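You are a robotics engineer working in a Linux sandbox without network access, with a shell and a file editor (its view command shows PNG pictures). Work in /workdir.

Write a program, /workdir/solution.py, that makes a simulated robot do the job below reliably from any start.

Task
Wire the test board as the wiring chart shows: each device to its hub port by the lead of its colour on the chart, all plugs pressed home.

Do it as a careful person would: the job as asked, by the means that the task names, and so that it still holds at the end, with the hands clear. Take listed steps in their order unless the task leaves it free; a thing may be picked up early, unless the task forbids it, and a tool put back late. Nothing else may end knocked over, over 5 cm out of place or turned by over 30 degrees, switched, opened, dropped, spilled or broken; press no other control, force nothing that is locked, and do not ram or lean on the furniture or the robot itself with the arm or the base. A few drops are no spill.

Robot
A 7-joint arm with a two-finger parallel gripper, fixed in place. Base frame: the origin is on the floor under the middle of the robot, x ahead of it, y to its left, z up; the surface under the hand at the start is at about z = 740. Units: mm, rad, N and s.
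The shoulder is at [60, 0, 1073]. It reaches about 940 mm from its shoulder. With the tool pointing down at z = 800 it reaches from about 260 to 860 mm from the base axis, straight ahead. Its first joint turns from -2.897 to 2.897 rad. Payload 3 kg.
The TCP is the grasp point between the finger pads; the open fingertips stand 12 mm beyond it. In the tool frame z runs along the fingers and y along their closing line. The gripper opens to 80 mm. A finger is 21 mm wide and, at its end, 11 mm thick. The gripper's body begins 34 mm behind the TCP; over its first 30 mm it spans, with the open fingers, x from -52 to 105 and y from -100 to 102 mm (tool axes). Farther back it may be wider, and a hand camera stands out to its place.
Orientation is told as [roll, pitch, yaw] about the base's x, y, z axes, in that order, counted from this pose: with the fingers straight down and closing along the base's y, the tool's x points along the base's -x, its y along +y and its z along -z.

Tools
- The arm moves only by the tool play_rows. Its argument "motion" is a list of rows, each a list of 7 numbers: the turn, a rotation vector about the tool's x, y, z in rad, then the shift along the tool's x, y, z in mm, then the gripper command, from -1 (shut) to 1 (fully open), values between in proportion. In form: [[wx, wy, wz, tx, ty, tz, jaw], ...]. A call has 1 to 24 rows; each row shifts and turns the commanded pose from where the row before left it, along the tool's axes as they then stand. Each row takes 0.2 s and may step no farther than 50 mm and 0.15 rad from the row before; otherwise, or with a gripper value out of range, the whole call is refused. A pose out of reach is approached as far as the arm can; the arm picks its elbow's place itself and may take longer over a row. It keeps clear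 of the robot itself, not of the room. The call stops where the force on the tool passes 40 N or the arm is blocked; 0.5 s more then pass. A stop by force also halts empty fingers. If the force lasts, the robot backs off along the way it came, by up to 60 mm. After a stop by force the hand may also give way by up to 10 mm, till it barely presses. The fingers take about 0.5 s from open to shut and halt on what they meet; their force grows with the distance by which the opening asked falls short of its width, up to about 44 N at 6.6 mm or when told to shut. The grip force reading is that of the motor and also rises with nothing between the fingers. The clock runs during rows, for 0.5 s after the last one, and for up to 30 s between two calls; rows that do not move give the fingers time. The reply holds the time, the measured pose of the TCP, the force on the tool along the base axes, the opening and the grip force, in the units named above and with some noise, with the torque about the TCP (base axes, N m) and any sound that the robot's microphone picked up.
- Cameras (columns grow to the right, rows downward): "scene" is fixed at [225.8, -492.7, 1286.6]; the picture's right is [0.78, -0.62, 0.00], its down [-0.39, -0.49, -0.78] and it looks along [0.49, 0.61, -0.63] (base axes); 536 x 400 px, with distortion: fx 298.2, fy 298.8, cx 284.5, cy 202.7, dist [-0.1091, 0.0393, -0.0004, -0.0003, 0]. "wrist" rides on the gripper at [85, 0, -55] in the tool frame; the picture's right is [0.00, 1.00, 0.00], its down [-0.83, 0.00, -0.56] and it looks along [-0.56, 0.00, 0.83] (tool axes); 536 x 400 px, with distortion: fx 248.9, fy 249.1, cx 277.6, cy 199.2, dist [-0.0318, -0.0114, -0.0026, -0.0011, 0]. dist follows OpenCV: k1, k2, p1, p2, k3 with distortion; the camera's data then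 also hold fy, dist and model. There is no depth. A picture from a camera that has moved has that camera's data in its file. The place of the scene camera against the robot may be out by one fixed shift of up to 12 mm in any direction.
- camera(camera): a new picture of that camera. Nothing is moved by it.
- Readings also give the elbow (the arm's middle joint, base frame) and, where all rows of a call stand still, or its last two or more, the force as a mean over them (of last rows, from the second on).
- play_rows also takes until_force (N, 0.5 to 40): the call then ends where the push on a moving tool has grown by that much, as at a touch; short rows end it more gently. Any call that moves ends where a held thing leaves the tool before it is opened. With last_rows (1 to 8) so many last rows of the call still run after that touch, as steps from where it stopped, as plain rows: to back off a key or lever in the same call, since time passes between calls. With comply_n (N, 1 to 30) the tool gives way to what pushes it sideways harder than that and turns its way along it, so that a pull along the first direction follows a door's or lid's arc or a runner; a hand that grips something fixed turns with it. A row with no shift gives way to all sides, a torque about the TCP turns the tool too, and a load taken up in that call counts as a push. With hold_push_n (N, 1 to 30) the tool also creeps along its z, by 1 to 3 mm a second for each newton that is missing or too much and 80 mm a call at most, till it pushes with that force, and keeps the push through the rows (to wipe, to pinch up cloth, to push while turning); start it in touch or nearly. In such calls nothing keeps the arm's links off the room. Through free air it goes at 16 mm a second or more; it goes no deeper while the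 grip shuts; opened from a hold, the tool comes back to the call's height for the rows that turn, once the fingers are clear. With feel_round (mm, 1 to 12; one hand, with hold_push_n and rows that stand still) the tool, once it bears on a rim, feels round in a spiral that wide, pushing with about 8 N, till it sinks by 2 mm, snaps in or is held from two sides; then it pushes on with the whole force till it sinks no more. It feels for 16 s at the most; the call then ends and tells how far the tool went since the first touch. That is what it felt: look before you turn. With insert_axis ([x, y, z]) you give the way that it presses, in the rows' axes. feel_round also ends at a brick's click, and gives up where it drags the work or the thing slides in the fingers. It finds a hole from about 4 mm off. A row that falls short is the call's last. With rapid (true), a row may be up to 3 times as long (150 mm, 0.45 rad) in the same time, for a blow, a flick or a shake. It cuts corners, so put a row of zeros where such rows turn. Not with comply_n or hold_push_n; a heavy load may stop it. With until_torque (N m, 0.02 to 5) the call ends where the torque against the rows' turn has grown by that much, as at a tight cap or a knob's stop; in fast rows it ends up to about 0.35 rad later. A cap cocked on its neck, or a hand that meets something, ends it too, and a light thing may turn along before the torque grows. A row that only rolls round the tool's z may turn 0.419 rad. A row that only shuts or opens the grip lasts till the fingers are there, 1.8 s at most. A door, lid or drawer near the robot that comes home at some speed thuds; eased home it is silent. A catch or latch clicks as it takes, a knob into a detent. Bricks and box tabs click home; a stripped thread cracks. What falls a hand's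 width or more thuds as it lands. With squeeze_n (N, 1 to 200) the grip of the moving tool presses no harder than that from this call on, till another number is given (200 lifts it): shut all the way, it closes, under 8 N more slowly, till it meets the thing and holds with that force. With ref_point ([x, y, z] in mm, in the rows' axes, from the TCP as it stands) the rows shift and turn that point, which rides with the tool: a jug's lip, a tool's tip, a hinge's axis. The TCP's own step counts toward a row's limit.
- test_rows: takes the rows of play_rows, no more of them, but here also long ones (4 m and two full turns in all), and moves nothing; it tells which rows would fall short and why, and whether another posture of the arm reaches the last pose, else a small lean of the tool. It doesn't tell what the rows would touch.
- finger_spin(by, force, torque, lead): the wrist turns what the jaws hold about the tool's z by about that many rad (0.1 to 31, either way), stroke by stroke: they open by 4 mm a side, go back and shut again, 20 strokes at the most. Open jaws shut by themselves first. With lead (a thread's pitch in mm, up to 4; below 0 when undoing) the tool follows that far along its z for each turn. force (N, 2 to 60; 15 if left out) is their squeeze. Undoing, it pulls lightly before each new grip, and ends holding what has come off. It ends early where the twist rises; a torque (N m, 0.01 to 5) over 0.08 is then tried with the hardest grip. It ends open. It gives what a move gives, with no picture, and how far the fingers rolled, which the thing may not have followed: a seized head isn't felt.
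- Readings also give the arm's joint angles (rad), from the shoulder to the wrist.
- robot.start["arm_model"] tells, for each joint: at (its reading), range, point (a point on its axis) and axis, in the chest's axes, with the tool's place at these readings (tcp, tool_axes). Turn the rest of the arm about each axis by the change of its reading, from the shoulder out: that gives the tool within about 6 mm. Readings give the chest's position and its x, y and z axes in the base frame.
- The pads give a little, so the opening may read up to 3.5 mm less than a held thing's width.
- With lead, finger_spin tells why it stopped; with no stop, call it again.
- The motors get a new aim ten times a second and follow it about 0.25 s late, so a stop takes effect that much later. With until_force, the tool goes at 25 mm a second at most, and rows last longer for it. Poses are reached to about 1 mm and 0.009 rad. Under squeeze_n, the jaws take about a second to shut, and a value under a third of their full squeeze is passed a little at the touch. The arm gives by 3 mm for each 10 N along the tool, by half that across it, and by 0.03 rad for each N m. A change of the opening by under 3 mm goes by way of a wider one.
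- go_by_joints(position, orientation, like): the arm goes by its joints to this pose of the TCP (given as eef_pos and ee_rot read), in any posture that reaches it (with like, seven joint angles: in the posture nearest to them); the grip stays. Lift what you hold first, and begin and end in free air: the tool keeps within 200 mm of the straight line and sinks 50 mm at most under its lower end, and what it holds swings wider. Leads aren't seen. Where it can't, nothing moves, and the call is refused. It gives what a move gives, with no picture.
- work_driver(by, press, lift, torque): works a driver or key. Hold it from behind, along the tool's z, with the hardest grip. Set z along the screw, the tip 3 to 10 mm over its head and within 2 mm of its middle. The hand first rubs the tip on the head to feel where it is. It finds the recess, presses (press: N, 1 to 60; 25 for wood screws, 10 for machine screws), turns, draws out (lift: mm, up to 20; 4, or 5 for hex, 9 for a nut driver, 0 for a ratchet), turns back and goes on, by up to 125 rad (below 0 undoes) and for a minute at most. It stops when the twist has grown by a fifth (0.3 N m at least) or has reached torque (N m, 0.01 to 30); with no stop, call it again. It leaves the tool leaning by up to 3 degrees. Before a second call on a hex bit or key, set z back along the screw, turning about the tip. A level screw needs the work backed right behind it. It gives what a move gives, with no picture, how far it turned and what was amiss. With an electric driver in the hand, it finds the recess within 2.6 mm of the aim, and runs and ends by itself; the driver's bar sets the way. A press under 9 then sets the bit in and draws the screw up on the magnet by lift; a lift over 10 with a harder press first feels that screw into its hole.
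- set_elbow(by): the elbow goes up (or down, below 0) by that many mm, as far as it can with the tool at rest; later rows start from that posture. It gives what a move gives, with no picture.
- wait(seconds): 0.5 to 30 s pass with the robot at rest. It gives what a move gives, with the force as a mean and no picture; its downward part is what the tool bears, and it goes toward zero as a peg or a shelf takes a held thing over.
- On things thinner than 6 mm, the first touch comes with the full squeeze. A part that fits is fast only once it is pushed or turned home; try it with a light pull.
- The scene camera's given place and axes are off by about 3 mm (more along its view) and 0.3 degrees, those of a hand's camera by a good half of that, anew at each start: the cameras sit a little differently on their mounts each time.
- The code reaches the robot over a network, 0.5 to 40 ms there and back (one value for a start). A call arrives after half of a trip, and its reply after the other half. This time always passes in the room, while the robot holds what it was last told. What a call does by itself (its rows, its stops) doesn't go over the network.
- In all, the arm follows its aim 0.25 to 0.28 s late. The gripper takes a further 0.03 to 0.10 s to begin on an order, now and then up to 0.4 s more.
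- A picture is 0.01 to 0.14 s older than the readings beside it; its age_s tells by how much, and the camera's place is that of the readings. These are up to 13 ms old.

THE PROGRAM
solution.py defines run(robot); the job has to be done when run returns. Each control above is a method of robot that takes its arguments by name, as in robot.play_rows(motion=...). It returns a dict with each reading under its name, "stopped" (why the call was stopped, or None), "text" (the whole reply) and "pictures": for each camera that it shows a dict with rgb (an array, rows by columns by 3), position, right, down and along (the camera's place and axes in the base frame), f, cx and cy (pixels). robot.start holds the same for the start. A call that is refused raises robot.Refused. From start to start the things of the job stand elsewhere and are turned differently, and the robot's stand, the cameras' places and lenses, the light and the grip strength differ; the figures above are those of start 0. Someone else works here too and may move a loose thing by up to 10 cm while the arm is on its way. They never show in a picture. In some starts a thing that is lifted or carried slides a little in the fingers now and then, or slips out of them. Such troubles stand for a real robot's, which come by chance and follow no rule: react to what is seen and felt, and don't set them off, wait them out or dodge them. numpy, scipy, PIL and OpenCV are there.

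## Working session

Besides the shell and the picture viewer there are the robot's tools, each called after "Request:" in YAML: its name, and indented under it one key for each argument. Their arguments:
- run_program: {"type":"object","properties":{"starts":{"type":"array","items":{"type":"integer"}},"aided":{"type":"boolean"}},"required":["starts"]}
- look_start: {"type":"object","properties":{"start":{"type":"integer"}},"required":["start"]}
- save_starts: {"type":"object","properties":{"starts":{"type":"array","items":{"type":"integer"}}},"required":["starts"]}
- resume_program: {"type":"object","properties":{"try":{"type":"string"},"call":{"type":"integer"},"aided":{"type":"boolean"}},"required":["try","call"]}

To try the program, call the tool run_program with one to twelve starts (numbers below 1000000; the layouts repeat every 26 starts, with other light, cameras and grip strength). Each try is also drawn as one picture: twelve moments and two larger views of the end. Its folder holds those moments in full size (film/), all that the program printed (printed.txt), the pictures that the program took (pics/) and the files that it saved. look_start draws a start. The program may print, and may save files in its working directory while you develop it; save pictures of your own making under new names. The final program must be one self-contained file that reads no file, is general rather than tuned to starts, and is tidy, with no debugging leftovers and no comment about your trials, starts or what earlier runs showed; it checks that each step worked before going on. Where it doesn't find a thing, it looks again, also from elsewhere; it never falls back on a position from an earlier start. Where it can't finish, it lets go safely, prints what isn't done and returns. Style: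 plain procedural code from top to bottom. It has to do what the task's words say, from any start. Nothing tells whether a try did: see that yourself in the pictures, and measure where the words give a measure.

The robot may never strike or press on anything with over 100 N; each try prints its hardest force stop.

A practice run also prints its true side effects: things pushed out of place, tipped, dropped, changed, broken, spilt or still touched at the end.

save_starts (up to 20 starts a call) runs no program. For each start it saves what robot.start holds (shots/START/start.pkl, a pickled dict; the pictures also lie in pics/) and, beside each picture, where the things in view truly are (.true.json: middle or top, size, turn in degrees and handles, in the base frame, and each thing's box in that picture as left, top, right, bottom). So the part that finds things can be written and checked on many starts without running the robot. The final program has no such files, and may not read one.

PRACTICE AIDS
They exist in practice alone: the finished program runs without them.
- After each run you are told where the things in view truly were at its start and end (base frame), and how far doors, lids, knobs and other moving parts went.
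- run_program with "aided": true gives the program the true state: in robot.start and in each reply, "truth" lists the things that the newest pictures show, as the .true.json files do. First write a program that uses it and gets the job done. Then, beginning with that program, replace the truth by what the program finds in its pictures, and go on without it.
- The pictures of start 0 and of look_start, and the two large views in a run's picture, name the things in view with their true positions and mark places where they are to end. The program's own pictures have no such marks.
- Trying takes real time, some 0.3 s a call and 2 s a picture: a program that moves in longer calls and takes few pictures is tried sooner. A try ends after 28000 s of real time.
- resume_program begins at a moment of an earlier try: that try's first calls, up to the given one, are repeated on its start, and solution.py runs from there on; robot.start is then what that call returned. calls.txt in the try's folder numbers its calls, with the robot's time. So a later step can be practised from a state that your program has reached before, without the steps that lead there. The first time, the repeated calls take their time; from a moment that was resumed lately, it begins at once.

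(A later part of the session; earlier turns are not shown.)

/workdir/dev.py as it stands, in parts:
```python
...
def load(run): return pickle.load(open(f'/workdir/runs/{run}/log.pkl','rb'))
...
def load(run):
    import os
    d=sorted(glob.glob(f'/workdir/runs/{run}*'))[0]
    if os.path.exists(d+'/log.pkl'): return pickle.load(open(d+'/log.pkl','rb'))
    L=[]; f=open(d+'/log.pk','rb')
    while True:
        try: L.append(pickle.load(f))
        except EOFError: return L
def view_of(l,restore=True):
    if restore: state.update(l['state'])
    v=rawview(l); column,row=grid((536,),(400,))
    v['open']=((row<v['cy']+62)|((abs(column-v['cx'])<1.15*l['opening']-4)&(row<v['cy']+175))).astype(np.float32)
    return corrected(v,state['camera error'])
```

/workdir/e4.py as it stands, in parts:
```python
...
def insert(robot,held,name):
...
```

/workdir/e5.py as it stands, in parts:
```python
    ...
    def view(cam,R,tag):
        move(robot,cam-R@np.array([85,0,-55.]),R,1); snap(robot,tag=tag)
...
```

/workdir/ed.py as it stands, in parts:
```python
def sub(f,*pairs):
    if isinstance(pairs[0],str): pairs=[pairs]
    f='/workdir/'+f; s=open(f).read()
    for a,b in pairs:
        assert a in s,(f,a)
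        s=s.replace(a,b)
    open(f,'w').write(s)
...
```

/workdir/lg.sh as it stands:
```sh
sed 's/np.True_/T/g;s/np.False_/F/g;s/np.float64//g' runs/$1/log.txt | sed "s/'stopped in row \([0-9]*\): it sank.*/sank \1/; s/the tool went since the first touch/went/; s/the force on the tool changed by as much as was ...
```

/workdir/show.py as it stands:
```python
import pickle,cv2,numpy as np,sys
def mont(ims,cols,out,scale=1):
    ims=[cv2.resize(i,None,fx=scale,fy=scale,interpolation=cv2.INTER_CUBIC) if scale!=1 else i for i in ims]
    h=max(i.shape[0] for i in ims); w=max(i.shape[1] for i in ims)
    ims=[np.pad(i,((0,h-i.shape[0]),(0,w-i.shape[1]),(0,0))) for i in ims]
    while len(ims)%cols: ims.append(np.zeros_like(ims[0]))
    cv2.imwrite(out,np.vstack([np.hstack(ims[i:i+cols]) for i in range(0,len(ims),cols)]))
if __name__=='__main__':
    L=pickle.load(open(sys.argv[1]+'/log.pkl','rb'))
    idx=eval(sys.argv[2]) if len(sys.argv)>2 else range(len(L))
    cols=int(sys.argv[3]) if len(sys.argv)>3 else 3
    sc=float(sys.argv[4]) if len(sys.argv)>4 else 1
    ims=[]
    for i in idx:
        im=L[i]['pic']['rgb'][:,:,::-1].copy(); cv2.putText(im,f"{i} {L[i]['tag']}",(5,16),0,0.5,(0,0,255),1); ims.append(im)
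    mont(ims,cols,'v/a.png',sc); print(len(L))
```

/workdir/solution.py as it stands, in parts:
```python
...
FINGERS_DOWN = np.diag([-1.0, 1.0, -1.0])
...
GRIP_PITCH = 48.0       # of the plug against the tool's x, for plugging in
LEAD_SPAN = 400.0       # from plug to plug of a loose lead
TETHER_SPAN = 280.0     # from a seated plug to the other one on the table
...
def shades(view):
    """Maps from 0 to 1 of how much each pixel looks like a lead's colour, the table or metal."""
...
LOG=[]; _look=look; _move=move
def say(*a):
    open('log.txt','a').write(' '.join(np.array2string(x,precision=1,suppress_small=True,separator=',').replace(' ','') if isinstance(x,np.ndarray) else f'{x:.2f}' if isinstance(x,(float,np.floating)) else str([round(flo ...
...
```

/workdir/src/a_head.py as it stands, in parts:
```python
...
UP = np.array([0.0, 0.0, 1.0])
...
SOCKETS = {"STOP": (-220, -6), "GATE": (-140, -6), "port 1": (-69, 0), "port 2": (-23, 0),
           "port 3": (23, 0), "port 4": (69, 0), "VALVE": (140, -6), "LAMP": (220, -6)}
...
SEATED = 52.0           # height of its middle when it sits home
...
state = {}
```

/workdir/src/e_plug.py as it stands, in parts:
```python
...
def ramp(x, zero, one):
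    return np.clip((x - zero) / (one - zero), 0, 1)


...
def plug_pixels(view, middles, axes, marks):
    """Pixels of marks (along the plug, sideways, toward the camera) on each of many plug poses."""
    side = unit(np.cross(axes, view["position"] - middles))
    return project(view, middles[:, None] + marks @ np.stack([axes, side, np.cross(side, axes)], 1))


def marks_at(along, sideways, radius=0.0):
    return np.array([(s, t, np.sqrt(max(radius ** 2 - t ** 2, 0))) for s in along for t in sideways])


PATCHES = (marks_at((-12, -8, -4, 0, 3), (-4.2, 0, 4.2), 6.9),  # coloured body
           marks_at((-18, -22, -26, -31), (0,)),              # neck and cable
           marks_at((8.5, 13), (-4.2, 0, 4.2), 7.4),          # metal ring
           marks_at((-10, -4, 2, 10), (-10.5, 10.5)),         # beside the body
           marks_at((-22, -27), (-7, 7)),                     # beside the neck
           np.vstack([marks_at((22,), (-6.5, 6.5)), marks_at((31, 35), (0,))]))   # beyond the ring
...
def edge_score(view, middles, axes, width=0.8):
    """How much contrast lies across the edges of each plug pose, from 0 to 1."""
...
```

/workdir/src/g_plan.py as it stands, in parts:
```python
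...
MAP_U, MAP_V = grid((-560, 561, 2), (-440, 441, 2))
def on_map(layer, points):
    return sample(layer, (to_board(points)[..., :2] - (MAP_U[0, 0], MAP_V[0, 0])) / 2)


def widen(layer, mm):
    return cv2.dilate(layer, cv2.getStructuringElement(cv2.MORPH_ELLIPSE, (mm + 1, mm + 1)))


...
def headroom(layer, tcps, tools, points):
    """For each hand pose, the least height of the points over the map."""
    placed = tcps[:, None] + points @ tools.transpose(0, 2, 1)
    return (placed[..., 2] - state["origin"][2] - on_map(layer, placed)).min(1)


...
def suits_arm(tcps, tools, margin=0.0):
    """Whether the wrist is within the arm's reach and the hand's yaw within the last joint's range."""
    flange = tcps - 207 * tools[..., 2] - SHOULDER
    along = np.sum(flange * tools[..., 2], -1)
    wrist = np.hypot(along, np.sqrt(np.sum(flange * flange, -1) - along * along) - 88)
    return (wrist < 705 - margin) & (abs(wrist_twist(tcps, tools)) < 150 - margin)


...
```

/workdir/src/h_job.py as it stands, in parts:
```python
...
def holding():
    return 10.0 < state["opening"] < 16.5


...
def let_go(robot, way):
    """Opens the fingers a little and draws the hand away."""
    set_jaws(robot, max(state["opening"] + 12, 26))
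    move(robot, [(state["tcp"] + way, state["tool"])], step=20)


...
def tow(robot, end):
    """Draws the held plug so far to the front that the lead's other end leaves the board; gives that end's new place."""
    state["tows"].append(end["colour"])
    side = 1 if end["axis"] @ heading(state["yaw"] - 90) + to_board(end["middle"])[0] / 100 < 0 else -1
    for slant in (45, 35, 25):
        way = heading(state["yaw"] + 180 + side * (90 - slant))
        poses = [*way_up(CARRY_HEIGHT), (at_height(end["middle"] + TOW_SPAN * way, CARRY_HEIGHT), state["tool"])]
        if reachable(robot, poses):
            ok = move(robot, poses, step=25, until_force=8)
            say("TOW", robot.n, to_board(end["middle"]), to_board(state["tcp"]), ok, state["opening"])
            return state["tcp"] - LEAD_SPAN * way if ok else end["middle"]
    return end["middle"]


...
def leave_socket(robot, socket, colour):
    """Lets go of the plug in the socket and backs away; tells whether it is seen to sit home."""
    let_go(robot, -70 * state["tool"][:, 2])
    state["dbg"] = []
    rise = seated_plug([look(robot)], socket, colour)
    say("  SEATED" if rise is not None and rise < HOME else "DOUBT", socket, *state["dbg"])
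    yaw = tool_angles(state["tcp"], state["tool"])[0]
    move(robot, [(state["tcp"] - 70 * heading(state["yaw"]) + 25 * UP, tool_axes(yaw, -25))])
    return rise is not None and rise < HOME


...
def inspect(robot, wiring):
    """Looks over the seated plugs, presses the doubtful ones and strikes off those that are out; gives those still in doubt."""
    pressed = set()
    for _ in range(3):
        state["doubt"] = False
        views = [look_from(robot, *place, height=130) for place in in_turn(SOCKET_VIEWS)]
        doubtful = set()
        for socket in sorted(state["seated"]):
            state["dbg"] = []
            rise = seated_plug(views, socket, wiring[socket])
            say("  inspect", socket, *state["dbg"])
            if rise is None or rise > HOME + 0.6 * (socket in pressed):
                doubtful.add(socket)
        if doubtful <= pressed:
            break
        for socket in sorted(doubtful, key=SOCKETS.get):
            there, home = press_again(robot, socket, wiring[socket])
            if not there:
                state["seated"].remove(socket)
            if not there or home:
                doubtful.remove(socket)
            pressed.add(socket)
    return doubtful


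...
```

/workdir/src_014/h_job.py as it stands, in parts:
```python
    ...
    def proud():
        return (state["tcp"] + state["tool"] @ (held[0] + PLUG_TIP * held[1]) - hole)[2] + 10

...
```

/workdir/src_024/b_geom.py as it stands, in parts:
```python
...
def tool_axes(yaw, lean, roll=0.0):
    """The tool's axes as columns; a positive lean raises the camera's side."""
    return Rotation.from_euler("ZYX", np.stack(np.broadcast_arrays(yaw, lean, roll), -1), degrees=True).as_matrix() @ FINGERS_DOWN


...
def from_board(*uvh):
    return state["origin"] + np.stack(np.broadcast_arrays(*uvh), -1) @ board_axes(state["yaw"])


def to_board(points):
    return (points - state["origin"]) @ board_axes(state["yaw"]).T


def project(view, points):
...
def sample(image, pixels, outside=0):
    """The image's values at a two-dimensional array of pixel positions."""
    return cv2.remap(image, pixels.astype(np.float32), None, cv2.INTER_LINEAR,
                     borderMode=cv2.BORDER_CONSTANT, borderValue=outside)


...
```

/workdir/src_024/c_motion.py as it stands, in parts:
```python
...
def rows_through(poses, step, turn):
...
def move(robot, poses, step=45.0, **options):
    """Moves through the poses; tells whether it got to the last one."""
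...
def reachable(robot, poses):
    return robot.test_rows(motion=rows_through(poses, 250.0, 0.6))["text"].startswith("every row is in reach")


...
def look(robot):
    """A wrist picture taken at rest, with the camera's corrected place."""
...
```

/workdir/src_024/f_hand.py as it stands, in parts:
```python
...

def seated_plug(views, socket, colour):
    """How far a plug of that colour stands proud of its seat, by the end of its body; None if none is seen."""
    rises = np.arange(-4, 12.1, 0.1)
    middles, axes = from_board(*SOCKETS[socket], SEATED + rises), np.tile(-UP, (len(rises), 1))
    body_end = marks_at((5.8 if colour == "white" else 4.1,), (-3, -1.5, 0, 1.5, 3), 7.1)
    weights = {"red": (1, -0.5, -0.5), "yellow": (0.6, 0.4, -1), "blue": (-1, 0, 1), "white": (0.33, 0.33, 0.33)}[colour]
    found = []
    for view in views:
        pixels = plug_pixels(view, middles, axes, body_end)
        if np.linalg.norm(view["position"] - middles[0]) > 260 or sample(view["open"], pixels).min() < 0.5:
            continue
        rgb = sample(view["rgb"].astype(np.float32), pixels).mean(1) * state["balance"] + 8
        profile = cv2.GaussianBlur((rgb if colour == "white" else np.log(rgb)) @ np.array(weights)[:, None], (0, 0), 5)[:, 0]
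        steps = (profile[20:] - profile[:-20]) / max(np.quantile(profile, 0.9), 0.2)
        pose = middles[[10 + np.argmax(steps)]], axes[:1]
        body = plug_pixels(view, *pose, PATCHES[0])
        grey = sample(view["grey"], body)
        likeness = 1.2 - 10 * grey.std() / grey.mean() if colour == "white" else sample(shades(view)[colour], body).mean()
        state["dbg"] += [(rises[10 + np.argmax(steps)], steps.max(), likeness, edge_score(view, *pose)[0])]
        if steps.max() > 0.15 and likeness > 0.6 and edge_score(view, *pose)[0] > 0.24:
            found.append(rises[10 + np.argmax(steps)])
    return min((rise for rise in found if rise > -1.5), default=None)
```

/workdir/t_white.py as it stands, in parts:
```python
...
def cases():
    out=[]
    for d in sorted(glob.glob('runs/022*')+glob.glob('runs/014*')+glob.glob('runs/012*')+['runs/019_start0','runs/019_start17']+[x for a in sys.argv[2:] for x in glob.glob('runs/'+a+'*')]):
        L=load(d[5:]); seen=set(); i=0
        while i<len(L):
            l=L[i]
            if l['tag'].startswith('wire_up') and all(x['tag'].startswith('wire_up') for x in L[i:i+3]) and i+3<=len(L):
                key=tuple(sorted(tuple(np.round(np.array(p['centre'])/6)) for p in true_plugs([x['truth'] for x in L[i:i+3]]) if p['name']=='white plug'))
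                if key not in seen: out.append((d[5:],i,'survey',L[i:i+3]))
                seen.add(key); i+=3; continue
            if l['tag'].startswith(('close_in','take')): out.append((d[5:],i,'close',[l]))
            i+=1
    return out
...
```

```bash
cd /workdir && ls runs | tail -14; for s in 33 41; do echo == $s; sh lg.sh 031_start$s | grep -E "SEATED|DOUBT|inspect|AGAIN" | cut -c1-200; done; echo == 31; sh lg.sh 031_start31 | grep -B6 -A4 -E "40 N|force" | cut -c1-260 | head -60
```

```text
030_start18
030_start8
031_start26
031_start27
031_start29
031_start31
031_start32
031_start33
031_start36
031_start37
031_start40
031_start41
031_start43
031_start44
== 33
  SEATED port 2 [-0.2, 0.82, 1.0, 0.53]
  SEATED STOP [0.3, 0.74, 1.0, 0.44]
  SEATED port 3 [0.5, 0.72, 1.0, 0.46]
  SEATED GATE [-0.1, 0.81, 1.0, 0.4]
  SEATED LAMP [0.1, 0.8, 1.0, 0.43]
  SEATED port 4 [0.0, 0.76, 1.0, 0.49]
DOUBT VALVE [0.1, 0.41, 0.37, 0.37]
  inspect GATE [0.4, 0.76, 1.0, 0.41] [0.0, 0.81, 1.0, 0.46]
  inspect LAMP [0.3, 0.77, 1.0, 0.48] [-0.1, 0.72, 1.0, 0.43]
  inspect STOP [-0.1, 0.66, 1.0, 0.51] [0.2, 0.77, 1.0, 0.48]
  inspect VALVE [0.4, 0.39, 0.47, 0.44] [0.1, 0.39, 0.77, 0.47]
  inspect port 2 [-1.8, 0.64, 1.0, 0.47] [-3.0, 0.63, 1.0, 0.43] [-3.0, 0.4, 1.0, 0.46]
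  inspect port 3 [5.5, 0.38, 0.97, 0.41] [0.2, 0.69, 1.0, 0.48] [0.3, 0.73, 1.0, 0.46]
  inspect port 4 [0.2, 0.78, 1.0, 0.48] [-0.2, 0.73, 1.0, 0.49] [0.2, 0.76, 0.76, 0.36]
AGAIN 486 port 2 13.40
  SEATED port 2 [0.1, 0.35, 1.0, 0.47]
  inspect GATE [0.3, 0.76, 1.0, 0.45] [0.4, 0.76, 1.0, 0.44]
  inspect LAMP [0.0, 0.75, 1.0, 0.42] [-0.3, 0.76, 1.0, 0.48]
  inspect STOP [0.1, 0.77, 1.0, 0.44] [0.0, 0.67, 1.0, 0.52]
  inspect VALVE [0.4, 0.38, 0.77, 0.49] [0.0, 0.38, 0.48, 0.45]
  inspect port 2 [-0.2, 0.37, 1.0, 0.45] [0.2, 0.43, 1.0, 0.41] [-2.9, 0.61, 1.0, 0.41]
  inspect port 3 [0.3, 0.75, 1.0, 0.45] [0.1, 0.72, 1.0, 0.48] [6.1, 0.4, 0.9, 0.43]
  inspect port 4 [0.2, 0.73, 0.98, 0.38] [-0.1, 0.72, 1.0, 0.5] [0.0, 0.74, 1.0, 0.46]
DOUBT port 1 [-0.1, 0.54, -2.35, 0.42]
  inspect GATE [0.3, 0.79, 1.0, 0.48] [0.4, 0.73, 1.0, 0.44]
  inspect LAMP [0.3, 0.73, 1.0, 0.44] [-0.2, 0.76, 1.0, 0.48]
  inspect STOP [0.4, 0.76, 1.0, 0.45] [0.0, 0.69, 1.0, 0.53]
  inspect VALVE [0.6, 0.36, 0.73, 0.47] [0.0, 0.39, 0.46, 0.44]
  inspect port 1 [0.3, 0.54, -2.32, 0.32] [3.4, 0.26, -0.36, 0.31] [0.9, 0.35, -0.08, 0.36]
  inspect port 2 [0.5, 0.57, 1.0, 0.49] [0.1, 0.51, 1.0, 0.42] [-3.0, 0.45, 1.0, 0.43]
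  inspect port 3 [0.5, 0.76, 1.0, 0.46] [0.4, 0.7, 1.0, 0.48] [0.1, 0.73, 1.0, 0.48]
  inspect port 4 [0.2, 0.74, 1.0, 0.44] [0.5, 0.77, 1.0, 0.45] [-0.1, 0.74, 1.0, 0.49]
AGAIN 565 port 1 13.00
DOUBT port 1 [0.0, 0.34, 0.06, 0.34]
  inspect GATE [0.6, 0.76, 1.0, 0.44] [0.6, 0.74, 1.0, 0.47]
  inspect LAMP [-0.1, 0.7, 1.0, 0.41] [-0.1, 0.78, 1.0, 0.48]
  inspect STOP [0.2, 0.73, 1.0, 0.47] [0.1, 0.69, 1.0, 0.53]
  inspect VALVE [0.3, 0.38, 0.74, 0.48] [0.2, 0.39, 0.52, 0.45]
  inspect port 1 [0.8, 0.3, 0.1, 0.41] [-1.5, 0.33, -0.41, 0.4] [0.3, 0.4, 0.43, 0.37]
  inspect port 2 [0.1, 0.69, 1.0, 0.51] [0.4, 0.8, 1.0, 0.48] [0.2, 0.54, 1.0, 0.5]
  inspect port 3 [0.4, 0.71, 1.0, 0.44] [0.0, 0.72, 1.0, 0.47] [0.2, 0.68, 1.0, 0.46]
  inspect port 4 [0.2, 0.74, 1.0, 0.45] [-0.2, 0.74, 1.0, 0.48] [0.1, 0.75, 1.0, 0.47]
== 41
  SEATED port 2 [-0.1, 0.73, 1.0, 0.53]
  SEATED STOP [0.2, 0.72, 1.0, 0.4]
  SEATED LAMP [0.4, 0.79, 1.0, 0.4]
  SEATED port 4 [0.8, 0.78, 1.0, 0.43]
  SEATED port 3 [0.0, 0.63, 0.74, 0.38]
  SEATED GATE [0.0, 0.8, 1.0, 0.45]
DOUBT VALVE [1.3, 0.33, 0.87, 0.3]
  inspect GATE [-0.5, 0.76, 1.0, 0.48] [0.0, 0.78, 1.0, 0.5]
  inspect LAMP [0.0, 0.56, 0.53, 0.35] [0.1, 0.69, 1.0, 0.45]
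  inspect STOP [-0.2, 0.64, 1.0, 0.51] [0.2, 0.73, 1.0, 0.44]
  inspect VALVE [1.1, 0.33, 0.87, 0.34] [1.3, 0.3, 1.02, 0.34]
  inspect port 2 [0.1, 0.69, 1.0, 0.43] [-0.3, 0.7, 1.0, 0.48] [0.1, 0.72, 1.0, 0.47]
  inspect port 3 [-0.1, 0.62, 1.0, 0.46] [0.2, 0.72, 1.0, 0.46] [-0.1, 0.68, 1.0, 0.4]
  inspect port 4 [0.4, 0.72, 1.0, 0.45] [0.4, 0.69, 1.0, 0.47] [0.2, 0.73, 1.0, 0.4]
AGAIN 524 VALVE 12.60
DOUBT VALVE [1.5, 0.34, 0.9, 0.29]
  inspect GATE [-0.2, 0.78, 1.0, 0.48] [-0.4, 0.78, 1.0, 0.49]
  inspect LAMP [0.1, 0.52, 0.37, 0.38] [0.2, 0.7, 1.0, 0.43]
  inspect STOP [0.0, 0.63, 1.0, 0.5] [0.0, 0.69, 1.0, 0.46]
  inspect VALVE [1.6, 0.3, 0.83, 0.34] [1.4, 0.3, 1.07, 0.33]
  inspect port 2 [0.1, 0.71, 1.0, 0.44] [0.1, 0.72, 1.0, 0.48] [0.2, 0.75, 1.0, 0.46]
  inspect port 3 [0.1, 0.69, 1.0, 0.43] [0.1, 0.73, 1.0, 0.46] [0.1, 0.72, 1.0, 0.41]
  inspect port 4 [0.6, 0.72, 1.0, 0.44] [0.7, 0.68, 1.0, 0.46] [0.5, 0.71, 1.0, 0.42]
  SEATED port 1 [0.2, 0.48, 0.94, 0.39]
  inspect GATE [-0.2, 0.79, 1.0, 0.47] [0.0, 0.77, 1.0, 0.49]
  inspect LAMP [0.3, 0.63, 1.0, 0.45] [0.5, 0.71, 1.0, 0.47]
  inspect STOP [0.1, 0.71, 1.0, 0.45] [0.1, 0.65, 1.0, 0.48]
  inspect VALVE [1.1, 0.29, 0.88, 0.36] [1.1, 0.28, 0.74, 0.36]
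  inspect port 1 [0.3, 0.35, 0.83, 0.32] [0.3, 0.46, 0.94, 0.35] [0.2, 0.49, 0.69, 0.41]
  inspect port 2 [0.2, 0.68, 1.0, 0.49] [0.0, 0.71, 1.0, 0.48] [0.2, 0.72, 1.0, 0.46]
  inspect port 3 [0.3, 0.71, 1.0, 0.39] [0.4, 0.7, 1.0, 0.44] [0.2, 0.64, 1.0, 0.45]
  inspect port 4 [0.8, 0.74, 1.0, 0.47] [0.9, 0.71, 1.0, 0.46] [0.7, 0.7, 1.0, 0.44]
AGAIN 626 VALVE 13.10
DOUBT VALVE [1.2, 0.41, 0.11, 0.29]
  inspect GATE [-0.1, 0.77, 1.0, 0.48] [-0.1, 0.82, 1.0, 0.48]
  inspect LAMP [0.0, 0.69, 1.0, 0.47] [0.4, 0.67, 1.0, 0.46]
  inspect STOP [0.1, 0.66, 1.0, 0.49] [0.3, 0.71, 1.0, 0.45]
  inspect VALVE [1.3, 0.27, 0.47, 0.3] [1.3, 0.24, -0.07, 0.35]
  inspect port 1 [0.1, 0.49, 0.7, 0.39] [0.4, 0.44, 0.92, 0.33] [0.6, 0.34, 0.85, 0.28]
  inspect port 2 [0.1, 0.71, 1.0, 0.46] [0.1, 0.68, 1.0, 0.45] [0.3, 0.69, 1.0, 0.44]
  inspect port 3 [0.0, 0.69, 1.0, 0.47] [0.1, 0.72, 1.0, 0.48] [0.1, 0.69, 1.0, 0.41]
  inspect port 4 [0.4, 0.77, 0.89, 0.45] [0.9, 0.75, 1.0, 0.45] [0.7, 0.75, 1.0, 0.45]
== 31
  plug blue [174.,-111.9,7.4] 4 flat 0.90 buried 1 46.11 LAMP [(60, False)]
  plug white [-93.1,-230.3,7.4] 188 flat 1.03 buried 3 27.07 port 1 [(5, T)]
  plug white [308.1,-164.9,7.4] 7 flat 0.96 buried 3 4.35 VALVE [(4, T)]
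TAKE 92 blue [174.,-111.9,7.4] -> aside 60 0 65 [4.1,-28.,-0.]
  close 1.00 [0.6,-0.1,0.] 0.31 err[0.2, 0.0, 0.1] tilt90
  drag [0.2,-0.7,-1.6]
   # 102 play_rows ['stopped in row 17: the force on the tool passed its limit at 40 N (the readings are from after the stop)'] [1.0, 0.6, 1.4] [0.161, 0.759, 0.48, 2.215, 0.531, -0.278, -0.951]
SURVEY 114 22 182
  plug red [-106.1,-164.9,7.4] 183 flat 1.06 buried 1 61.10 STOP [(52, F)]
  plug red [288.,-126.1,7.4] 28 flat 0.98 buried 1 23.84 port 2 [(3, T)]
  plug yellow [-88.5,-135.8,7.4] -133 flat 1.08 buried 0 15.34 GATE [(69, F)]
```

```bash
cd /workdir && cat sh.py dev.py t_seat.py; python3 - <<'E'
import sys; sys.path.insert(0,'.')
import pickle
for s in (33,41):
    L=[]
    with open(f'runs/031_start{s}/log.pk','rb') as f:
        while True:
            try: L.append(pickle.load(f))
            except EOFError: break
    print(s,[(i,l['tag']) for i,l in enumerate(L)][-22:])
E
```

```text
import sys,re
from dev import *
L=load(sys.argv[1]); sel=sys.argv[2]
idx=eval(sel) if sel[0] in '[r' and re.match(r'\[|range',sel) else [i for i,l in enumerate(L) if re.search(sel,l['tag'])][slice(*eval(sys.argv[4])) if len(sys.argv)>4 else slice(None)]
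cols=int(sys.argv[3]) if len(sys.argv)>3 else 3
ims=[]
for i in idx:
    im=L[i]['pic']['rgb'][:,:,::-1].copy(); cv2.putText(im,f"{i} {L[i]['tag']}",(5,18),0,0.6,(0,0,255),2); ims.append(im)
mont(ims,cols,'v/a.png',min(1,3/cols)); print(len(L),len(ims))
import pickle,glob,re,time,numpy as np,cv2
from show import mont
for f in sorted(glob.glob('/workdir/src/*.py')): exec(compile(open(f).read(),f,'exec'))
def load(run): return pickle.load(open(f'/workdir/runs/{run}/log.pkl','rb'))
def rawview(l):
    p=l['pic']; v=dict(p); v['axes']=np.array([p['right'],p['down'],p['along']]); v['position']=np.array(p['position'],float); v['tool']=l['R']; v['tcp']=l['p']
    v['grey']=p['rgb'].astype(np.float32).mean(2)
    m=np.ones(v['grey'].shape,np.float32); m[262:,:195]=0; m[262:,350:]=0; m[380:]=0; v['open']=m
    return v
def true_plugs(truths):
    out={}
    for tr in truths:
        for p in tr or []:
            if p['name'].endswith(' plug'):
                out[p['name'],tuple(np.round(np.array(p['centre'])/4))]=p
    return list(out.values())
def compare(found,T,col):
    res=[]
    for f in found:
        c=[p for p in T if p['name']==col+' plug']
        p=min(c,key=lambda p:np.linalg.norm(f['middle']-p['centre']),default=None)
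        e=np.linalg.norm(f['middle']-p['centre']) if p else 99
        if e<12:
            da=(azimuth(f['axis'])-p['yaw']+90+90)%180-90
            res.append(f"{f['score']:.2f}{'F' if f['flat'] else 'T'}(e{e:.1f} a{da:.0f} t{angle(f['axis'],-UP):.0f}/{p['tilt']} d{azimuth(f['axis'])-state['yaw']+90:.0f})")
        else: res.append(f"FALSE {f['score']:.2f} {np.round(to_board(f['middle'])).astype(int).tolist()}")
    return ' '.join(res)
def load(run):
    import os
    d=sorted(glob.glob(f'/workdir/runs/{run}*'))[0]
    if os.path.exists(d+'/log.pkl'): return pickle.load(open(d+'/log.pkl','rb'))
    L=[]; f=open(d+'/log.pk','rb')
    while True:
        try: L.append(pickle.load(f))
        except EOFError: return L
def view_of(l,restore=True):
    if restore: state.update(l['state'])
    v=rawview(l); column,row=grid((536,),(400,))
    v['open']=((row<v['cy']+62)|((abs(column-v['cx'])<1.15*l['opening']-4)&(row<v['cy']+175))).astype(np.float32)
    return corrected(v,state['camera error'])
import sys
from dev import *
L=load(sys.argv[1]); state.update(L[-1]['state'])
last={}
for i,l in enumerate(L):
    out=[]
    for p in l['truth'] or []:
        if p['name'].endswith(' plug'):
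            u,v,h=to_board(np.array(p['centre']))
            for s,(su,sv) in SOCKETS.items():
                if np.hypot(u-su,v-sv)<6 and h<62:
                    k=(p['centre'][2],p['tilt'])
                    if last.get(s)!=k: out.append(f"{s}:{k}")
                    last[s]=k
    if out: print(i,l['tag'],*out)
33 [(79, 'inspect #476'), (80, 'inspect #479'), (81, 'leave_socket #492'), (82, 'inspect #496'), (83, 'inspect #499'), (84, 'inspect #502'), (85, 'inspect #505'), (86, 'wire_up #510'), (87, 'wire_up #513'), (88, 'wire_up #516'), (89, 'close_in #521'), (90, 'check_grip #537'), (91, 'leave_socket #545'), (92, 'inspect #549'), (93, 'inspect #552'), (94, 'inspect #555'), (95, 'inspect #558'), (96, 'leave_socket #571'), (97, 'inspect #575'), (98, 'inspect #578'), (99, 'inspect #581'), (100, 'inspect #584')]
41 [(88, 'inspect #537'), (89, 'inspect #540'), (90, 'inspect #543'), (91, 'wire_up #548'), (92, 'wire_up #551'), (93, 'wire_up #554'), (94, 'close_in #559'), (95, 'wire_up #574'), (96, 'wire_up #577'), (97, 'wire_up #580'), (98, 'close_in #585'), (99, 'check_grip #597'), (100, 'leave_socket #606'), (101, 'inspect #610'), (102, 'inspect #613'), (103, 'inspect #616'), (104, 'inspect #619'), (105, 'leave_socket #632'), (106, 'inspect #636'), (107, 'inspect #639'), (108, 'inspect #642'), (109, 'inspect #645')]
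```

```bash
cd /workdir && cat > t_crop.py <<'E'
import sys
from dev import *
ims=[]
for run,socket,idx in (('031_start33','port 1',[91,92,93,94,96,97,98,99]),('031_start41','VALVE',[88,89,90,103,104,105,108,109])):
    L=load(run)
    for i in idx:
        v=view_of(L[i]); 
        c=project(v,from_board(*SOCKETS[socket],SEATED)[None])[0]
        k=7
        M=np.array([[k,0,140-k*c[0]],[0,k,190-k*c[1]]],float)
        im=cv2.warpAffine(v['rgb'][:,:,::-1].copy(),M,(280,380),flags=cv2.INTER_CUBIC)
        for m,colr in ((marks_at((5.8,),(-3,3),7.1),(0,0,255)),(PATCHES[0],(0,255,0))):
            for p in plug_pixels(v,from_board(*SOCKETS[socket],SEATED)[None],-UP[None],m)[0]:
                q=M@[*p,1]; cv2.circle(im,(int(q[0]),int(q[1])),1,colr,-1)
        cv2.putText(im,str(i),(5,18),0,0.6,(0,0,255),2); ims.append(im)
mont(ims,8,'v/a.png',0.8)
E
python3 t_crop.py; python3 t_seat.py 031_start41 | tail -8
```

```text
47 leave_socket #275 port 4:(792.0, 2)
61 leave_socket #369 port 3:(792.0, 1)
70 wire_up #435 port 3:(792.0, 0)
75 leave_socket #469 GATE:(792.0, 1)
81 leave_socket #506 VALVE:(793.0, 4)
95 wire_up #574 VALVE:(793.0, 3)
100 leave_socket #606 port 1:(792.0, 1)
105 leave_socket #632 port 1:(792.0, 2) VALVE:(793.0, 4)
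```

View /workdir/v/a.png

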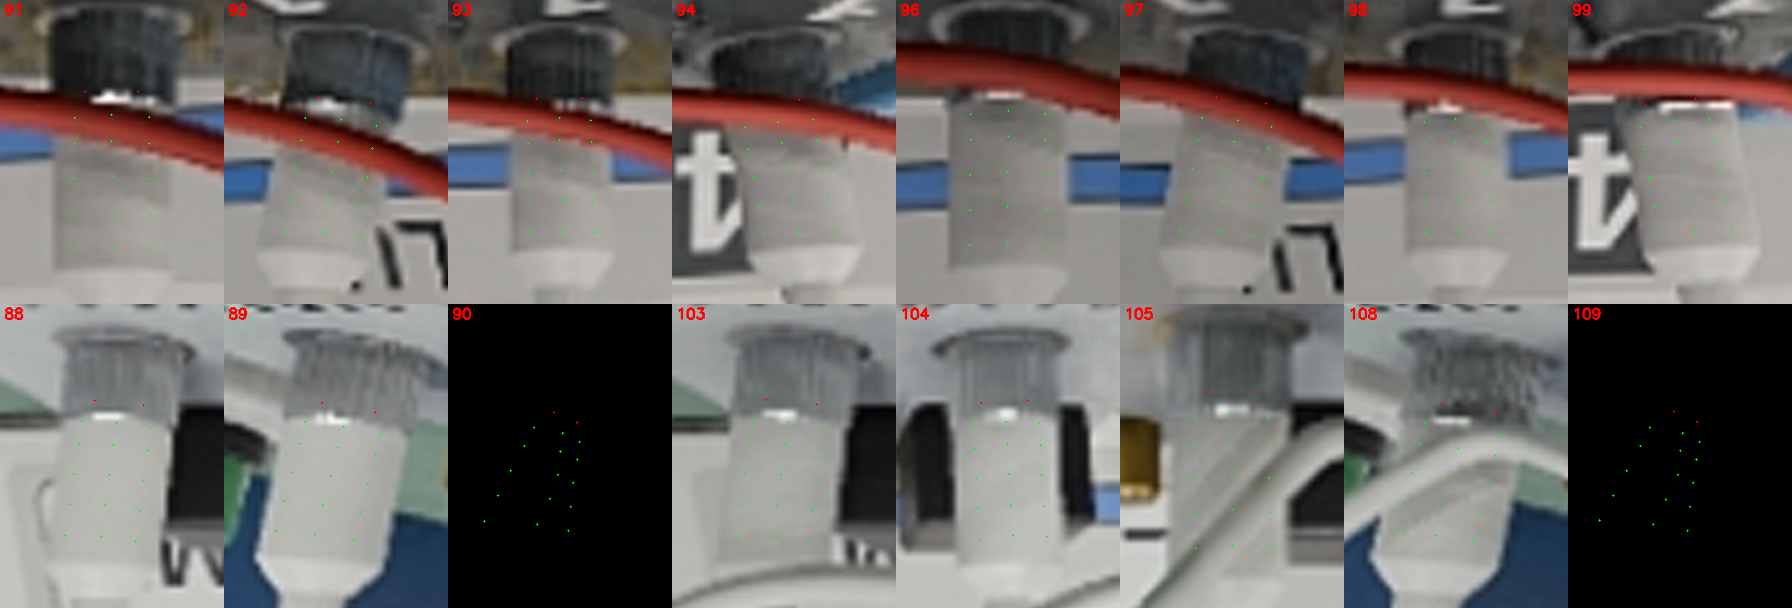

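```bash
cd /workdir && cat > t_white2.py <<'E'
import sys
from dev import *
from multiprocessing import Pool
def feats(view,socket):
    rises = np.arange(-4, 12.1, 0.1)
    middles, axes = from_board(*SOCKETS[socket], SEATED + rises), np.tile(-UP, (len(rises), 1))
    body_end = marks_at((5.8,), (-3, -1.5, 0, 1.5, 3), 7.1)
    pixels = plug_pixels(view, middles, axes, body_end)
    if np.linalg.norm(view["position"] - middles[0]) > 260 or sample(view["open"], pixels).min() < 0.5: return None
    rgb = sample(view["rgb"].astype(np.float32), pixels).mean(1) * state["balance"] + 8
    profile = cv2.GaussianBlur(rgb @ np.array([.33]*3)[:, None], (0, 0), 5)[:, 0]
    steps = (profile[20:] - profile[:-20]) / max(np.quantile(profile, 0.9), 0.2)
    pose = middles[[10 + np.argmax(steps)]], axes[:1]
    g=sample(view["grey"], plug_pixels(view, *pose, PATCHES[0]))
    m=np.median(g)
    return rises[10+np.argmax(steps)],steps.max(),1.2-10*g.std()/g.mean(),edge_score(view,*pose)[0],np.mean(abs(g/m-1)<0.08),np.mean(abs(g/m-1)<0.12),np.mean(abs(g/m-1)<0.16)
def one(d):
    try: L=load(d)
    except Exception: return []
    out=[]
    for i,l in enumerate(L):
        if not re.match('inspect|leave',l['tag']) or not l['truth']: continue
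        v=view_of(l)
        for s in SOCKETS:
            if l['tag'].startswith('leave') and abs(to_board(l['p'])[0]-SOCKETS[s][0])>20: continue
            f=feats(v,s)
            if f is None: continue
            c=[(p['name'],p['centre'][2]) for p in l['truth'] if p['name'].endswith(' plug') and np.linalg.norm(np.array(p['centre'])-from_board(*SOCKETS[s],SEATED))<12]
            if c and c[0][0]!='white plug': continue
            out.append((d,i,s,c[0][1] if c else 0,*f))
    return out
ds=[d.split('/')[-1] for d in sorted(glob.glob('runs/0[23]*_start*')) if int(d[5:8])>=22]
with Pool(4) as p: R=sum(p.map(one,ds),[])
pickle.dump(R,open('v/white.pk','wb'))
E
time python3 t_white2.py; python3 - <<'E'
import pickle,numpy as np
R=pickle.load(open('/workdir/v/white.pk','rb')); A=np.array([r[3:] for r in R],float)
z,rise,st,lk,ed,f8,f12,f16=A.T
base=(st>0.15)&(ed>0.24)&(rise>-1.5)
home=(z>0)&(z<=793); empty=z==0; proud=z>793
print(home.sum(),empty.sum(),proud.sum())
for n,c in (('none',lk>-99),('old',lk>0.6),('f8>.6',f8>0.6),('f12>.6',f12>0.6),('f12>.7',f12>0.7),('f16>.6',f16>.6),('f16>.7',f16>.7)):
    k=base&c
    print(n,'home ok',(k&home&(rise<1.6)).sum(),'empty as home',(k&empty&(rise<1.6)).sum(),'empty as any',(k&empty).sum(),'proud as home',(k&proud&(rise<1.6)).sum())
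E
```

```text
408 414 4
none home ok 398 empty as home 88 empty as any 142 proud as home 4
old home ok 336 empty as home 0 empty as any 5 proud as home 4
f8>.6 home ok 375 empty as home 22 empty as any 40 proud as home 4
f12>.6 home ok 390 empty as home 35 empty as any 64 proud as home 4
f12>.7 home ok 383 empty as home 21 empty as any 43 proud as home 4
f16>.6 home ok 395 empty as home 45 empty as any 81 proud as home 4
f16>.7 home ok 393 empty as home 28 empty as any 54 proud as home 4
real	0m39.408s
user	0m52.929s
sys	0m8.928s
```

```bash
cd /workdir && python3 - <<'E'
import pickle,numpy as np
R=pickle.load(open('/workdir/v/white.pk','rb'))
for r in R:
    if r[3]>793: print(r[:4],np.round(r[4:],2))
A=np.array([r[3:] for r in R],float)
for z in (792,793): print(z,(A[:,0]==z).sum(),np.percentile(A[A[:,0]==z,1],[1,5,25,50,75,95,99]).round(1))
E
ls runs/031_start41; tail -30 runs/031_start41/printed.txt
```

```text
('028_start0', 34, 'port 1', 794.0) [1.3  0.41 1.02 0.33 1.   1.   1.  ]
('028_start0', 35, 'port 1', 794.0) [1.2  0.36 0.94 0.3  1.   1.   1.  ]
('028_start0', 36, 'port 1', 794.0) [1.2  0.46 0.98 0.37 1.   1.   1.  ]
('028_start0', 37, 'port 1', 794.0) [1.4  0.4  1.04 0.35 1.   1.   1.  ]
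792 361 [-1.5 -0.3 -0.1  0.   0.2  0.6  0.9]
793 47 [-2.5 -0.5 -0.2  0.2  0.9  1.4  1.6]
calls.txt
film
film.png
log.pk
log.txt
pics
printed.txt
solution.py
tests.txt
Not done: no plug is known to sit home in VALVE
```

```bash
cd /workdir && python3 t_seat.py 028_start0; for r in runs/031_*; do echo ${r#runs/} $(python3 t_seat.py ${r#runs/} | grep -oE "[A-Za-z]+( [0-9])?:\(79[3-9].0, [0-9]+\)" | tr '\n' ' '); done
```

```text
28 leave_socket #156 VALVE:(792.0, 1)
33 check_grip #189 VALVE:(792.0, 0)
34 leave_socket #197 port 1:(794.0, 3) VALVE:(792.0, 1)
39 leave_socket #222 port 1:(793.0, 3)
49 leave_socket #274 GATE:(792.0, 0)
58 check_grip #336 port 1:(793.0, 2)
59 leave_socket #345 port 3:(792.0, 1)
65 leave_socket #381 port 2:(792.0, 0)
75 leave_socket #453 STOP:(792.0, 1)
96 wire_up #575 port 1:(793.0, 1)
101 leave_socket #609 port 4:(792.0, 1)
031_start26 VALVE:(793.0, 4) VALVE:(793.0, 1) port 3:(793.0, 4) port 3:(793.0, 3) port 1:(793.0, 3) port 1:(793.0, 2) port 3:(793.0, 2) STOP:(793.0, 3) STOP:(793.0, 2) STOP:(793.0, 3)
031_start27
031_start29 port 4:(793.0, 3)
031_start31 STOP:(793.0, 3) STOP:(793.0, 2) LAMP:(793.0, 3)
031_start32
031_start33
031_start36
031_start37 port 3:(793.0, 3) port 3:(793.0, 2) port 4:(793.0, 4)
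031_start40 GATE:(793.0, 3) GATE:(793.0, 2)
031_start41 VALVE:(793.0, 4) VALVE:(793.0, 3) VALVE:(793.0, 4)
031_start43 port 3:(793.0, 3) port 3:(793.0, 2)
031_start44
```

```bash
cd /workdir && cp -r src src_031 && cat ed.py && python3 - <<'E'
from ed import *
sub('f_hand.py','''def seated_plug(views, socket, colour):
    """How far a plug of that colour stands proud of its seat, by the end of its body; None if none is seen."""
''','''def seated_plug(views, socket, colour, felt):
    """How far a plug of that colour stands proud of its seat, by the end of its body; None if none is seen.

    A white plug is known by its even body. One that the fingers have felt there may also have a cable across it.
    """
''')
sub('f_hand.py','''        likeness = 1.2 - 10 * grey.std() / grey.mean() if colour == "white" else sample(shades(view)[colour], body).mean()
''','''        even = felt or grey.std() < 0.06 * grey.mean()
        alike = even if colour == "white" else sample(shades(view)[colour], body).mean() > 0.6
''')
sub('f_hand.py','steps.max(), likeness, edge','steps.max(), alike, edge')
sub('f_hand.py','likeness > 0.6 and','alike and')
sub('h_job.py','''    let_go(robot, -70 * state["tool"][:, 2])
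    state["dbg"] = []
    rise = seated_plug([look(robot)], socket, colour)
''','''    felt = holding()
    let_go(robot, -70 * state["tool"][:, 2])
    state["dbg"] = []
    rise = seated_plug([look(robot)], socket, colour, felt)
''')
sub('h_job.py','''    for _ in range(3):
        state["doubt"] = False
        views''','''    for _ in range(3):
        if state["doubt"]:
            pressed.clear()
        state["doubt"] = False
        views''')
sub('h_job.py','seated_plug(views, socket, wiring[socket])','seated_plug(views, socket, wiring[socket], socket in pressed)')
sub('h_job.py','''            ok = move(robot, poses, step=25, until_force=8)
            say("TOW", robot.n, to_board(end["middle"]), to_board(state["tcp"]), ok, state["opening"])
            return state["tcp"] - LEAD_SPAN * way if ok else end["middle"]
''','''            towed = move(robot, poses, step=25, until_force=8)
            say("TOW", robot.n, to_board(end["middle"]), to_board(state["tcp"]), towed, state["opening"])
            return state["tcp"] - LEAD_SPAN * way if towed else end["middle"]
''')
sub('c_motion.py','''    return robot.test_rows(motion=rows_through(poses, 250.0, 0.6))["text"].startswith("every row is in reach")
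''','''    rows = rows_through(poses, 250.0, 0.6)
    return len(rows) <= 24 and robot.test_rows(motion=rows)["text"].startswith("every row is in reach")
''')
E
cat > fin.py <<'E'
import glob,re,ast
src=''.join(open(f).read() for f in sorted(glob.glob('/workdir/src/*.py')))
out=[l for l in src.split('\n') if not re.match(r'\s*(say\(|state\["dbg"\])',l)]
t='\n'.join(out); ast.parse(t)
assert not re.search(r'say\(|dbg|truth|LOG|robot\.(n|q|clock)\b|open\(',t)
open('/workdir/solution.py','w').write(t); print(len(out),'lines, longest',max(map(len,out)))
tree=ast.parse(t)
names=[n.id for n in ast.walk(tree) if isinstance(n,ast.Name) and isinstance(n.ctx,ast.Load)]
for n in tree.body:
    d=n.name if isinstance(n,ast.FunctionDef) else None
    if isinstance(n,ast.Assign): 
        for x in ast.walk(n.targets[0]):
            if isinstance(x,ast.Name) and x.id not in names: print('unused',x.id)
    if d and d not in names and d!='run': print('unused',d)
for f in tree.body:
    if isinstance(f,ast.FunctionDef):
        st={x.id for x in ast.walk(f) if isinstance(x,ast.Name) and isinstance(x.ctx,ast.Store)}|{a.arg for a in f.args.args}
        ld={x.id for x in ast.walk(f) if isinstance(x,ast.Name) and isinstance(x.ctx,ast.Load)}
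        if st-ld-{'_'}: print('unused in',f.name,st-ld-{'_'})
E
python3 fin.py; python3 -m pyflakes solution.py; awk 'length>125' solution.py | wc -l
```

```text
def sub(f,*pairs):
    if isinstance(pairs[0],str): pairs=[pairs]
    f='/workdir/'+f; s=open(f).read()
    for a,b in pairs:
        assert a in s,(f,a)
        s=s.replace(a,b)
    open(f,'w').write(s)
def cut(f,a,b,new):
    f='/workdir/'+f; s=open(f).read(); i=s.index(a); j=s.index(b,i+1) if b else len(s)
    open(f,'w').write(s[:i]+new+s[j:])
1232 lines, longest 130
8Traceback (most recent call last):
  File "<stdin>", line 2, in <module>
  File "/workdir/ed.py", line 3, in sub
    f='/workdir/'+f; s=open(f).read()
                       ~~~~^^^
FileNotFoundError: [Errno 2] No such file or directory: '/workdir/f_hand.py'
python3.13: No module named pyflakes
```

```bash
cd /workdir && python3 - <<'E'
from ed import *
sub('src/f_hand.py','''def seated_plug(views, socket, colour):
    """How far a plug of that colour stands proud of its seat, by the end of its body; None if none is seen."""
''','''def seated_plug(views, socket, colour, felt):
    """How far a plug of that colour stands proud of its seat, by the end of its body; None if none is seen.

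    A white plug is known by its even body. One that the fingers have felt there may also have a cable across it.
    """
''')
sub('src/f_hand.py','''        likeness = 1.2 - 10 * grey.std() / grey.mean() if colour == "white" else sample(shades(view)[colour], body).mean()
''','''        even = felt or grey.std() < 0.06 * grey.mean()
        alike = even if colour == "white" else sample(shades(view)[colour], body).mean() > 0.6
''')
sub('src/f_hand.py','steps.max(), likeness, edge','steps.max(), alike, edge')
sub('src/f_hand.py','likeness > 0.6 and','alike and')
sub('src/h_job.py','''    let_go(robot, -70 * state["tool"][:, 2])
    state["dbg"] = []
    rise = seated_plug([look(robot)], socket, colour)
''','''    felt = holding()
    let_go(robot, -70 * state["tool"][:, 2])
    state["dbg"] = []
    rise = seated_plug([look(robot)], socket, colour, felt)
''')
sub('src/h_job.py','''    for _ in range(3):
        state["doubt"] = False
        views''','''    for _ in range(3):
        if state["doubt"]:
            pressed.clear()
        state["doubt"] = False
        views''')
sub('src/h_job.py','seated_plug(views, socket, wiring[socket])','seated_plug(views, socket, wiring[socket], socket in pressed)')
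sub('src/h_job.py','''            ok = move(robot, poses, step=25, until_force=8)
            say("TOW", robot.n, to_board(end["middle"]), to_board(state["tcp"]), ok, state["opening"])
            return state["tcp"] - LEAD_SPAN * way if ok else end["middle"]
''','''            towed = move(robot, poses, step=25, until_force=8)
            say("TOW", robot.n, to_board(end["middle"]), to_board(state["tcp"]), towed, state["opening"])
            return state["tcp"] - LEAD_SPAN * way if towed else end["middle"]
''')
sub('src/c_motion.py','''    return robot.test_rows(motion=rows_through(poses, 250.0, 0.6))["text"].startswith("every row is in reach")
''','''    rows = rows_through(poses, 250.0, 0.6)
    return len(rows) <= 24 and robot.test_rows(motion=rows)["text"].startswith("every row is in reach")
''')
E
python3 fin.py; awk 'length>122 {print NR": "$0}' solution.py
```

```text
1240 lines, longest 130
71:     return Rotation.from_euler("ZYX", np.stack(np.broadcast_arrays(yaw, lean, roll), -1), degrees=True).as_matrix() @ FINGERS_DOWN
451:         like_table = ((r * green[0] + b * green[1]) / (green @ green), abs(r * green[1] - b * green[0]) / np.hypot(*green))
575:                     guesses.append({"colour": colour, "middle": middles[best], "axis": likely[best], "score": scores[best]})
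637:         profile = cv2.GaussianBlur((rgb if colour == "white" else np.log(rgb)) @ np.array(weights)[:, None], (0, 0), 5)[:, 0]
685:         cv2.circle(heights, (round(4 * (u - MAP_U[0, 0])), round(4 * (v - MAP_V[0, 0]))), 4 * radius + 2, h + radius, -1, shift=3)
733:     body = [(x, y, z) for x, z in ((-33, -35), (-11, -35), (11, -35), (33, -35), (-38, -50), (-38, -70), (-38, -95), (33, -65))
780:     snag = np.minimum(headroom(soft, tcps, tools, fingers), 0) + np.minimum(headroom(widen(soft, 8), tcps, tools, body) - 3, 0)
786:     hanging = to_board(plug["middle"])[1] < -100 and on_map(widen(maps["edge"], 8), plug["middle"][None, None]).item() == 0
830:     u, v, veer = (a.ravel() for a in np.meshgrid(np.arange(-320, 321, 12), np.arange(-268, -99, 8), np.arange(-60, 61, 20)))
834:     keep = (length < span + 10) & (length > span - 170) & suits_arm(middles + 9 * UP, tool_axes(bearings + 180, GRIP_PITCH), 20)
879:         cost = max((TETHER_SPAN - span) / 4, (span - TETHER_SPAN) / 10) + max((left_at + 150) / 2, -3 * (left_at + 265), 0)
989:     goal = min((SOCKETS[socket][0] + side * aside for side in (-1, 1)), key=lambda u: abs(u - to_board(place)[0]) + 2 * abs(u))
1022:     """Feels for the hole and presses; a plug that jams is rocked under the push. Tells whether it went in, and snapped."""
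1127:     """The plug to take next, with its grip: first those beside the board, then a lead that is begun; last one under another."""
1174:     """Looks over the seated plugs, presses the doubtful ones and strikes off those that are out; gives those still in doubt."""
```

```bash
cd /workdir && python3 - <<'E'
from ed import *
sub('src/b_geom.py','''    return Rotation.from_euler("ZYX", np.stack(np.broadcast_arrays(yaw, lean, roll), -1), degrees=True).as_matrix() @ FINGERS_DOWN
''','''    angles = np.stack(np.broadcast_arrays(yaw, lean, roll), -1)
    return Rotation.from_euler("ZYX", angles, degrees=True).as_matrix() @ FINGERS_DOWN
''')
sub('src/e_plug.py','''        like_table = ((r * green[0] + b * green[1]) / (green @ green), abs(r * green[1] - b * green[0]) / np.hypot(*green))
        table = ramp(like_table[0], 0.3, 0.6) * ramp(like_table[1], 0.16, 0.1)
''','''        toward = (r * green[0] + b * green[1]) / (green @ green)
        astray = abs(r * green[1] - b * green[0]) / np.hypot(*green)
        table = ramp(toward, 0.3, 0.6) * ramp(astray, 0.16, 0.1)
''')
sub('src/e_plug.py','''                    guesses.append({"colour": colour, "middle": middles[best], "axis": likely[best], "score": scores[best]})
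''','''                    guesses.append({"colour": colour, "middle": middles[best], "axis": likely[best],
                                    "score": scores[best]})
''')
sub('src/f_hand.py','''        profile = cv2.GaussianBlur((rgb if colour == "white" else np.log(rgb)) @ np.array(weights)[:, None], (0, 0), 5)[:, 0]
''','''        tint = (rgb if colour == "white" else np.log(rgb)) @ np.array(weights)[:, None]
        profile = cv2.GaussianBlur(tint, (0, 0), 5)[:, 0]
''')
sub('src/g_plan.py','''        cv2.circle(heights, (round(4 * (u - MAP_U[0, 0])), round(4 * (v - MAP_V[0, 0]))), 4 * radius + 2, h + radius, -1, shift=3)
''','''        cell = round(4 * (u - MAP_U[0, 0])), round(4 * (v - MAP_V[0, 0]))
        cv2.circle(heights, cell, 4 * radius + 2, h + radius, -1, shift=3)
''')
sub('src/g_plan.py','''    body = [(x, y, z) for x, z in ((-33, -35), (-11, -35), (11, -35), (33, -35), (-38, -50), (-38, -70), (-38, -95), (33, -65))
            for y in range(-100, 101, 20)]
''','''    palm = ((-33, -35), (-11, -35), (11, -35), (33, -35), (-38, -50), (-38, -70), (-38, -95), (33, -65))
    body = [(x, y, z) for x, z in palm for y in range(-100, 101, 20)]
''')
sub('src/g_plan.py','''    snag = np.minimum(headroom(soft, tcps, tools, fingers), 0) + np.minimum(headroom(widen(soft, 8), tcps, tools, body) - 3, 0)
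''','''    snag = (np.minimum(headroom(soft, tcps, tools, fingers), 0)
            + np.minimum(headroom(widen(soft, 8), tcps, tools, body) - 3, 0))
''')
sub('src/g_plan.py','''    hanging = to_board(plug["middle"])[1] < -100 and on_map(widen(maps["edge"], 8), plug["middle"][None, None]).item() == 0
''','''    off_table = on_map(widen(maps["edge"], 8), plug["middle"][None, None]).item() == 0
    hanging = off_table and to_board(plug["middle"])[1] < -100
''')
sub('src/g_plan.py','''    u, v, veer = (a.ravel() for a in np.meshgrid(np.arange(-320, 321, 12), np.arange(-268, -99, 8), np.arange(-60, 61, 20)))
''','''    u, v, veer = map(np.ravel, np.meshgrid(range(-320, 321, 12), range(-268, -99, 8), range(-60, 61, 20)))
''')
sub('src/g_plan.py','''    keep = (length < span + 10) & (length > span - 170) & suits_arm(middles + 9 * UP, tool_axes(bearings + 180, GRIP_PITCH), 20)
''','''    keep = (length < span + 10) & (length > span - 170)
    keep &= suits_arm(middles + 9 * UP, tool_axes(bearings + 180, GRIP_PITCH), 20)
''')
sub('src/g_plan.py','''        cost = max((TETHER_SPAN - span) / 4, (span - TETHER_SPAN) / 10) + max((left_at + 150) / 2, -3 * (left_at + 265), 0)
''','''        cost = max((TETHER_SPAN - span) / 4, (span - TETHER_SPAN) / 10)
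        cost += max((left_at + 150) / 2, -3 * (left_at + 265), 0)
''')
sub('src/h_job.py','''    goal = min((SOCKETS[socket][0] + side * aside for side in (-1, 1)), key=lambda u: abs(u - to_board(place)[0]) + 2 * abs(u))
''','''    goal = min(SOCKETS[socket][0] - aside, SOCKETS[socket][0] + aside,
               key=lambda u: abs(u - to_board(place)[0]) + 2 * abs(u))
''')
sub('src/h_job.py','"""Feels for the hole and presses; a plug that jams is rocked under the push. Tells whether it went in, and snapped."""','"""Feels for the hole and presses, rocking a plug that jams; tells whether it went in, and whether it snapped."""')
sub('src/h_job.py','"""The plug to take next, with its grip: first those beside the board, then a lead that is begun; last one under another."""','"""The next plug and its grip: first those beside the board, then a lead that is begun, last a buried one."""')
sub('src/h_job.py','"""Looks over the seated plugs, presses the doubtful ones and strikes off those that are out; gives those still in doubt."""','"""Looks over the seated plugs, presses doubtful ones, strikes off those that are out; gives those left in doubt."""')
E
python3 fin.py; awk 'length>120 {print NR": "length}' solution.py | tr '\n' ' '; python3 -c "import solution"; cp solution.py final_a.py
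```

```text
1250 lines, longest 121
618: 121 620: 121 633: 121 973: 121 1001: 121 
```

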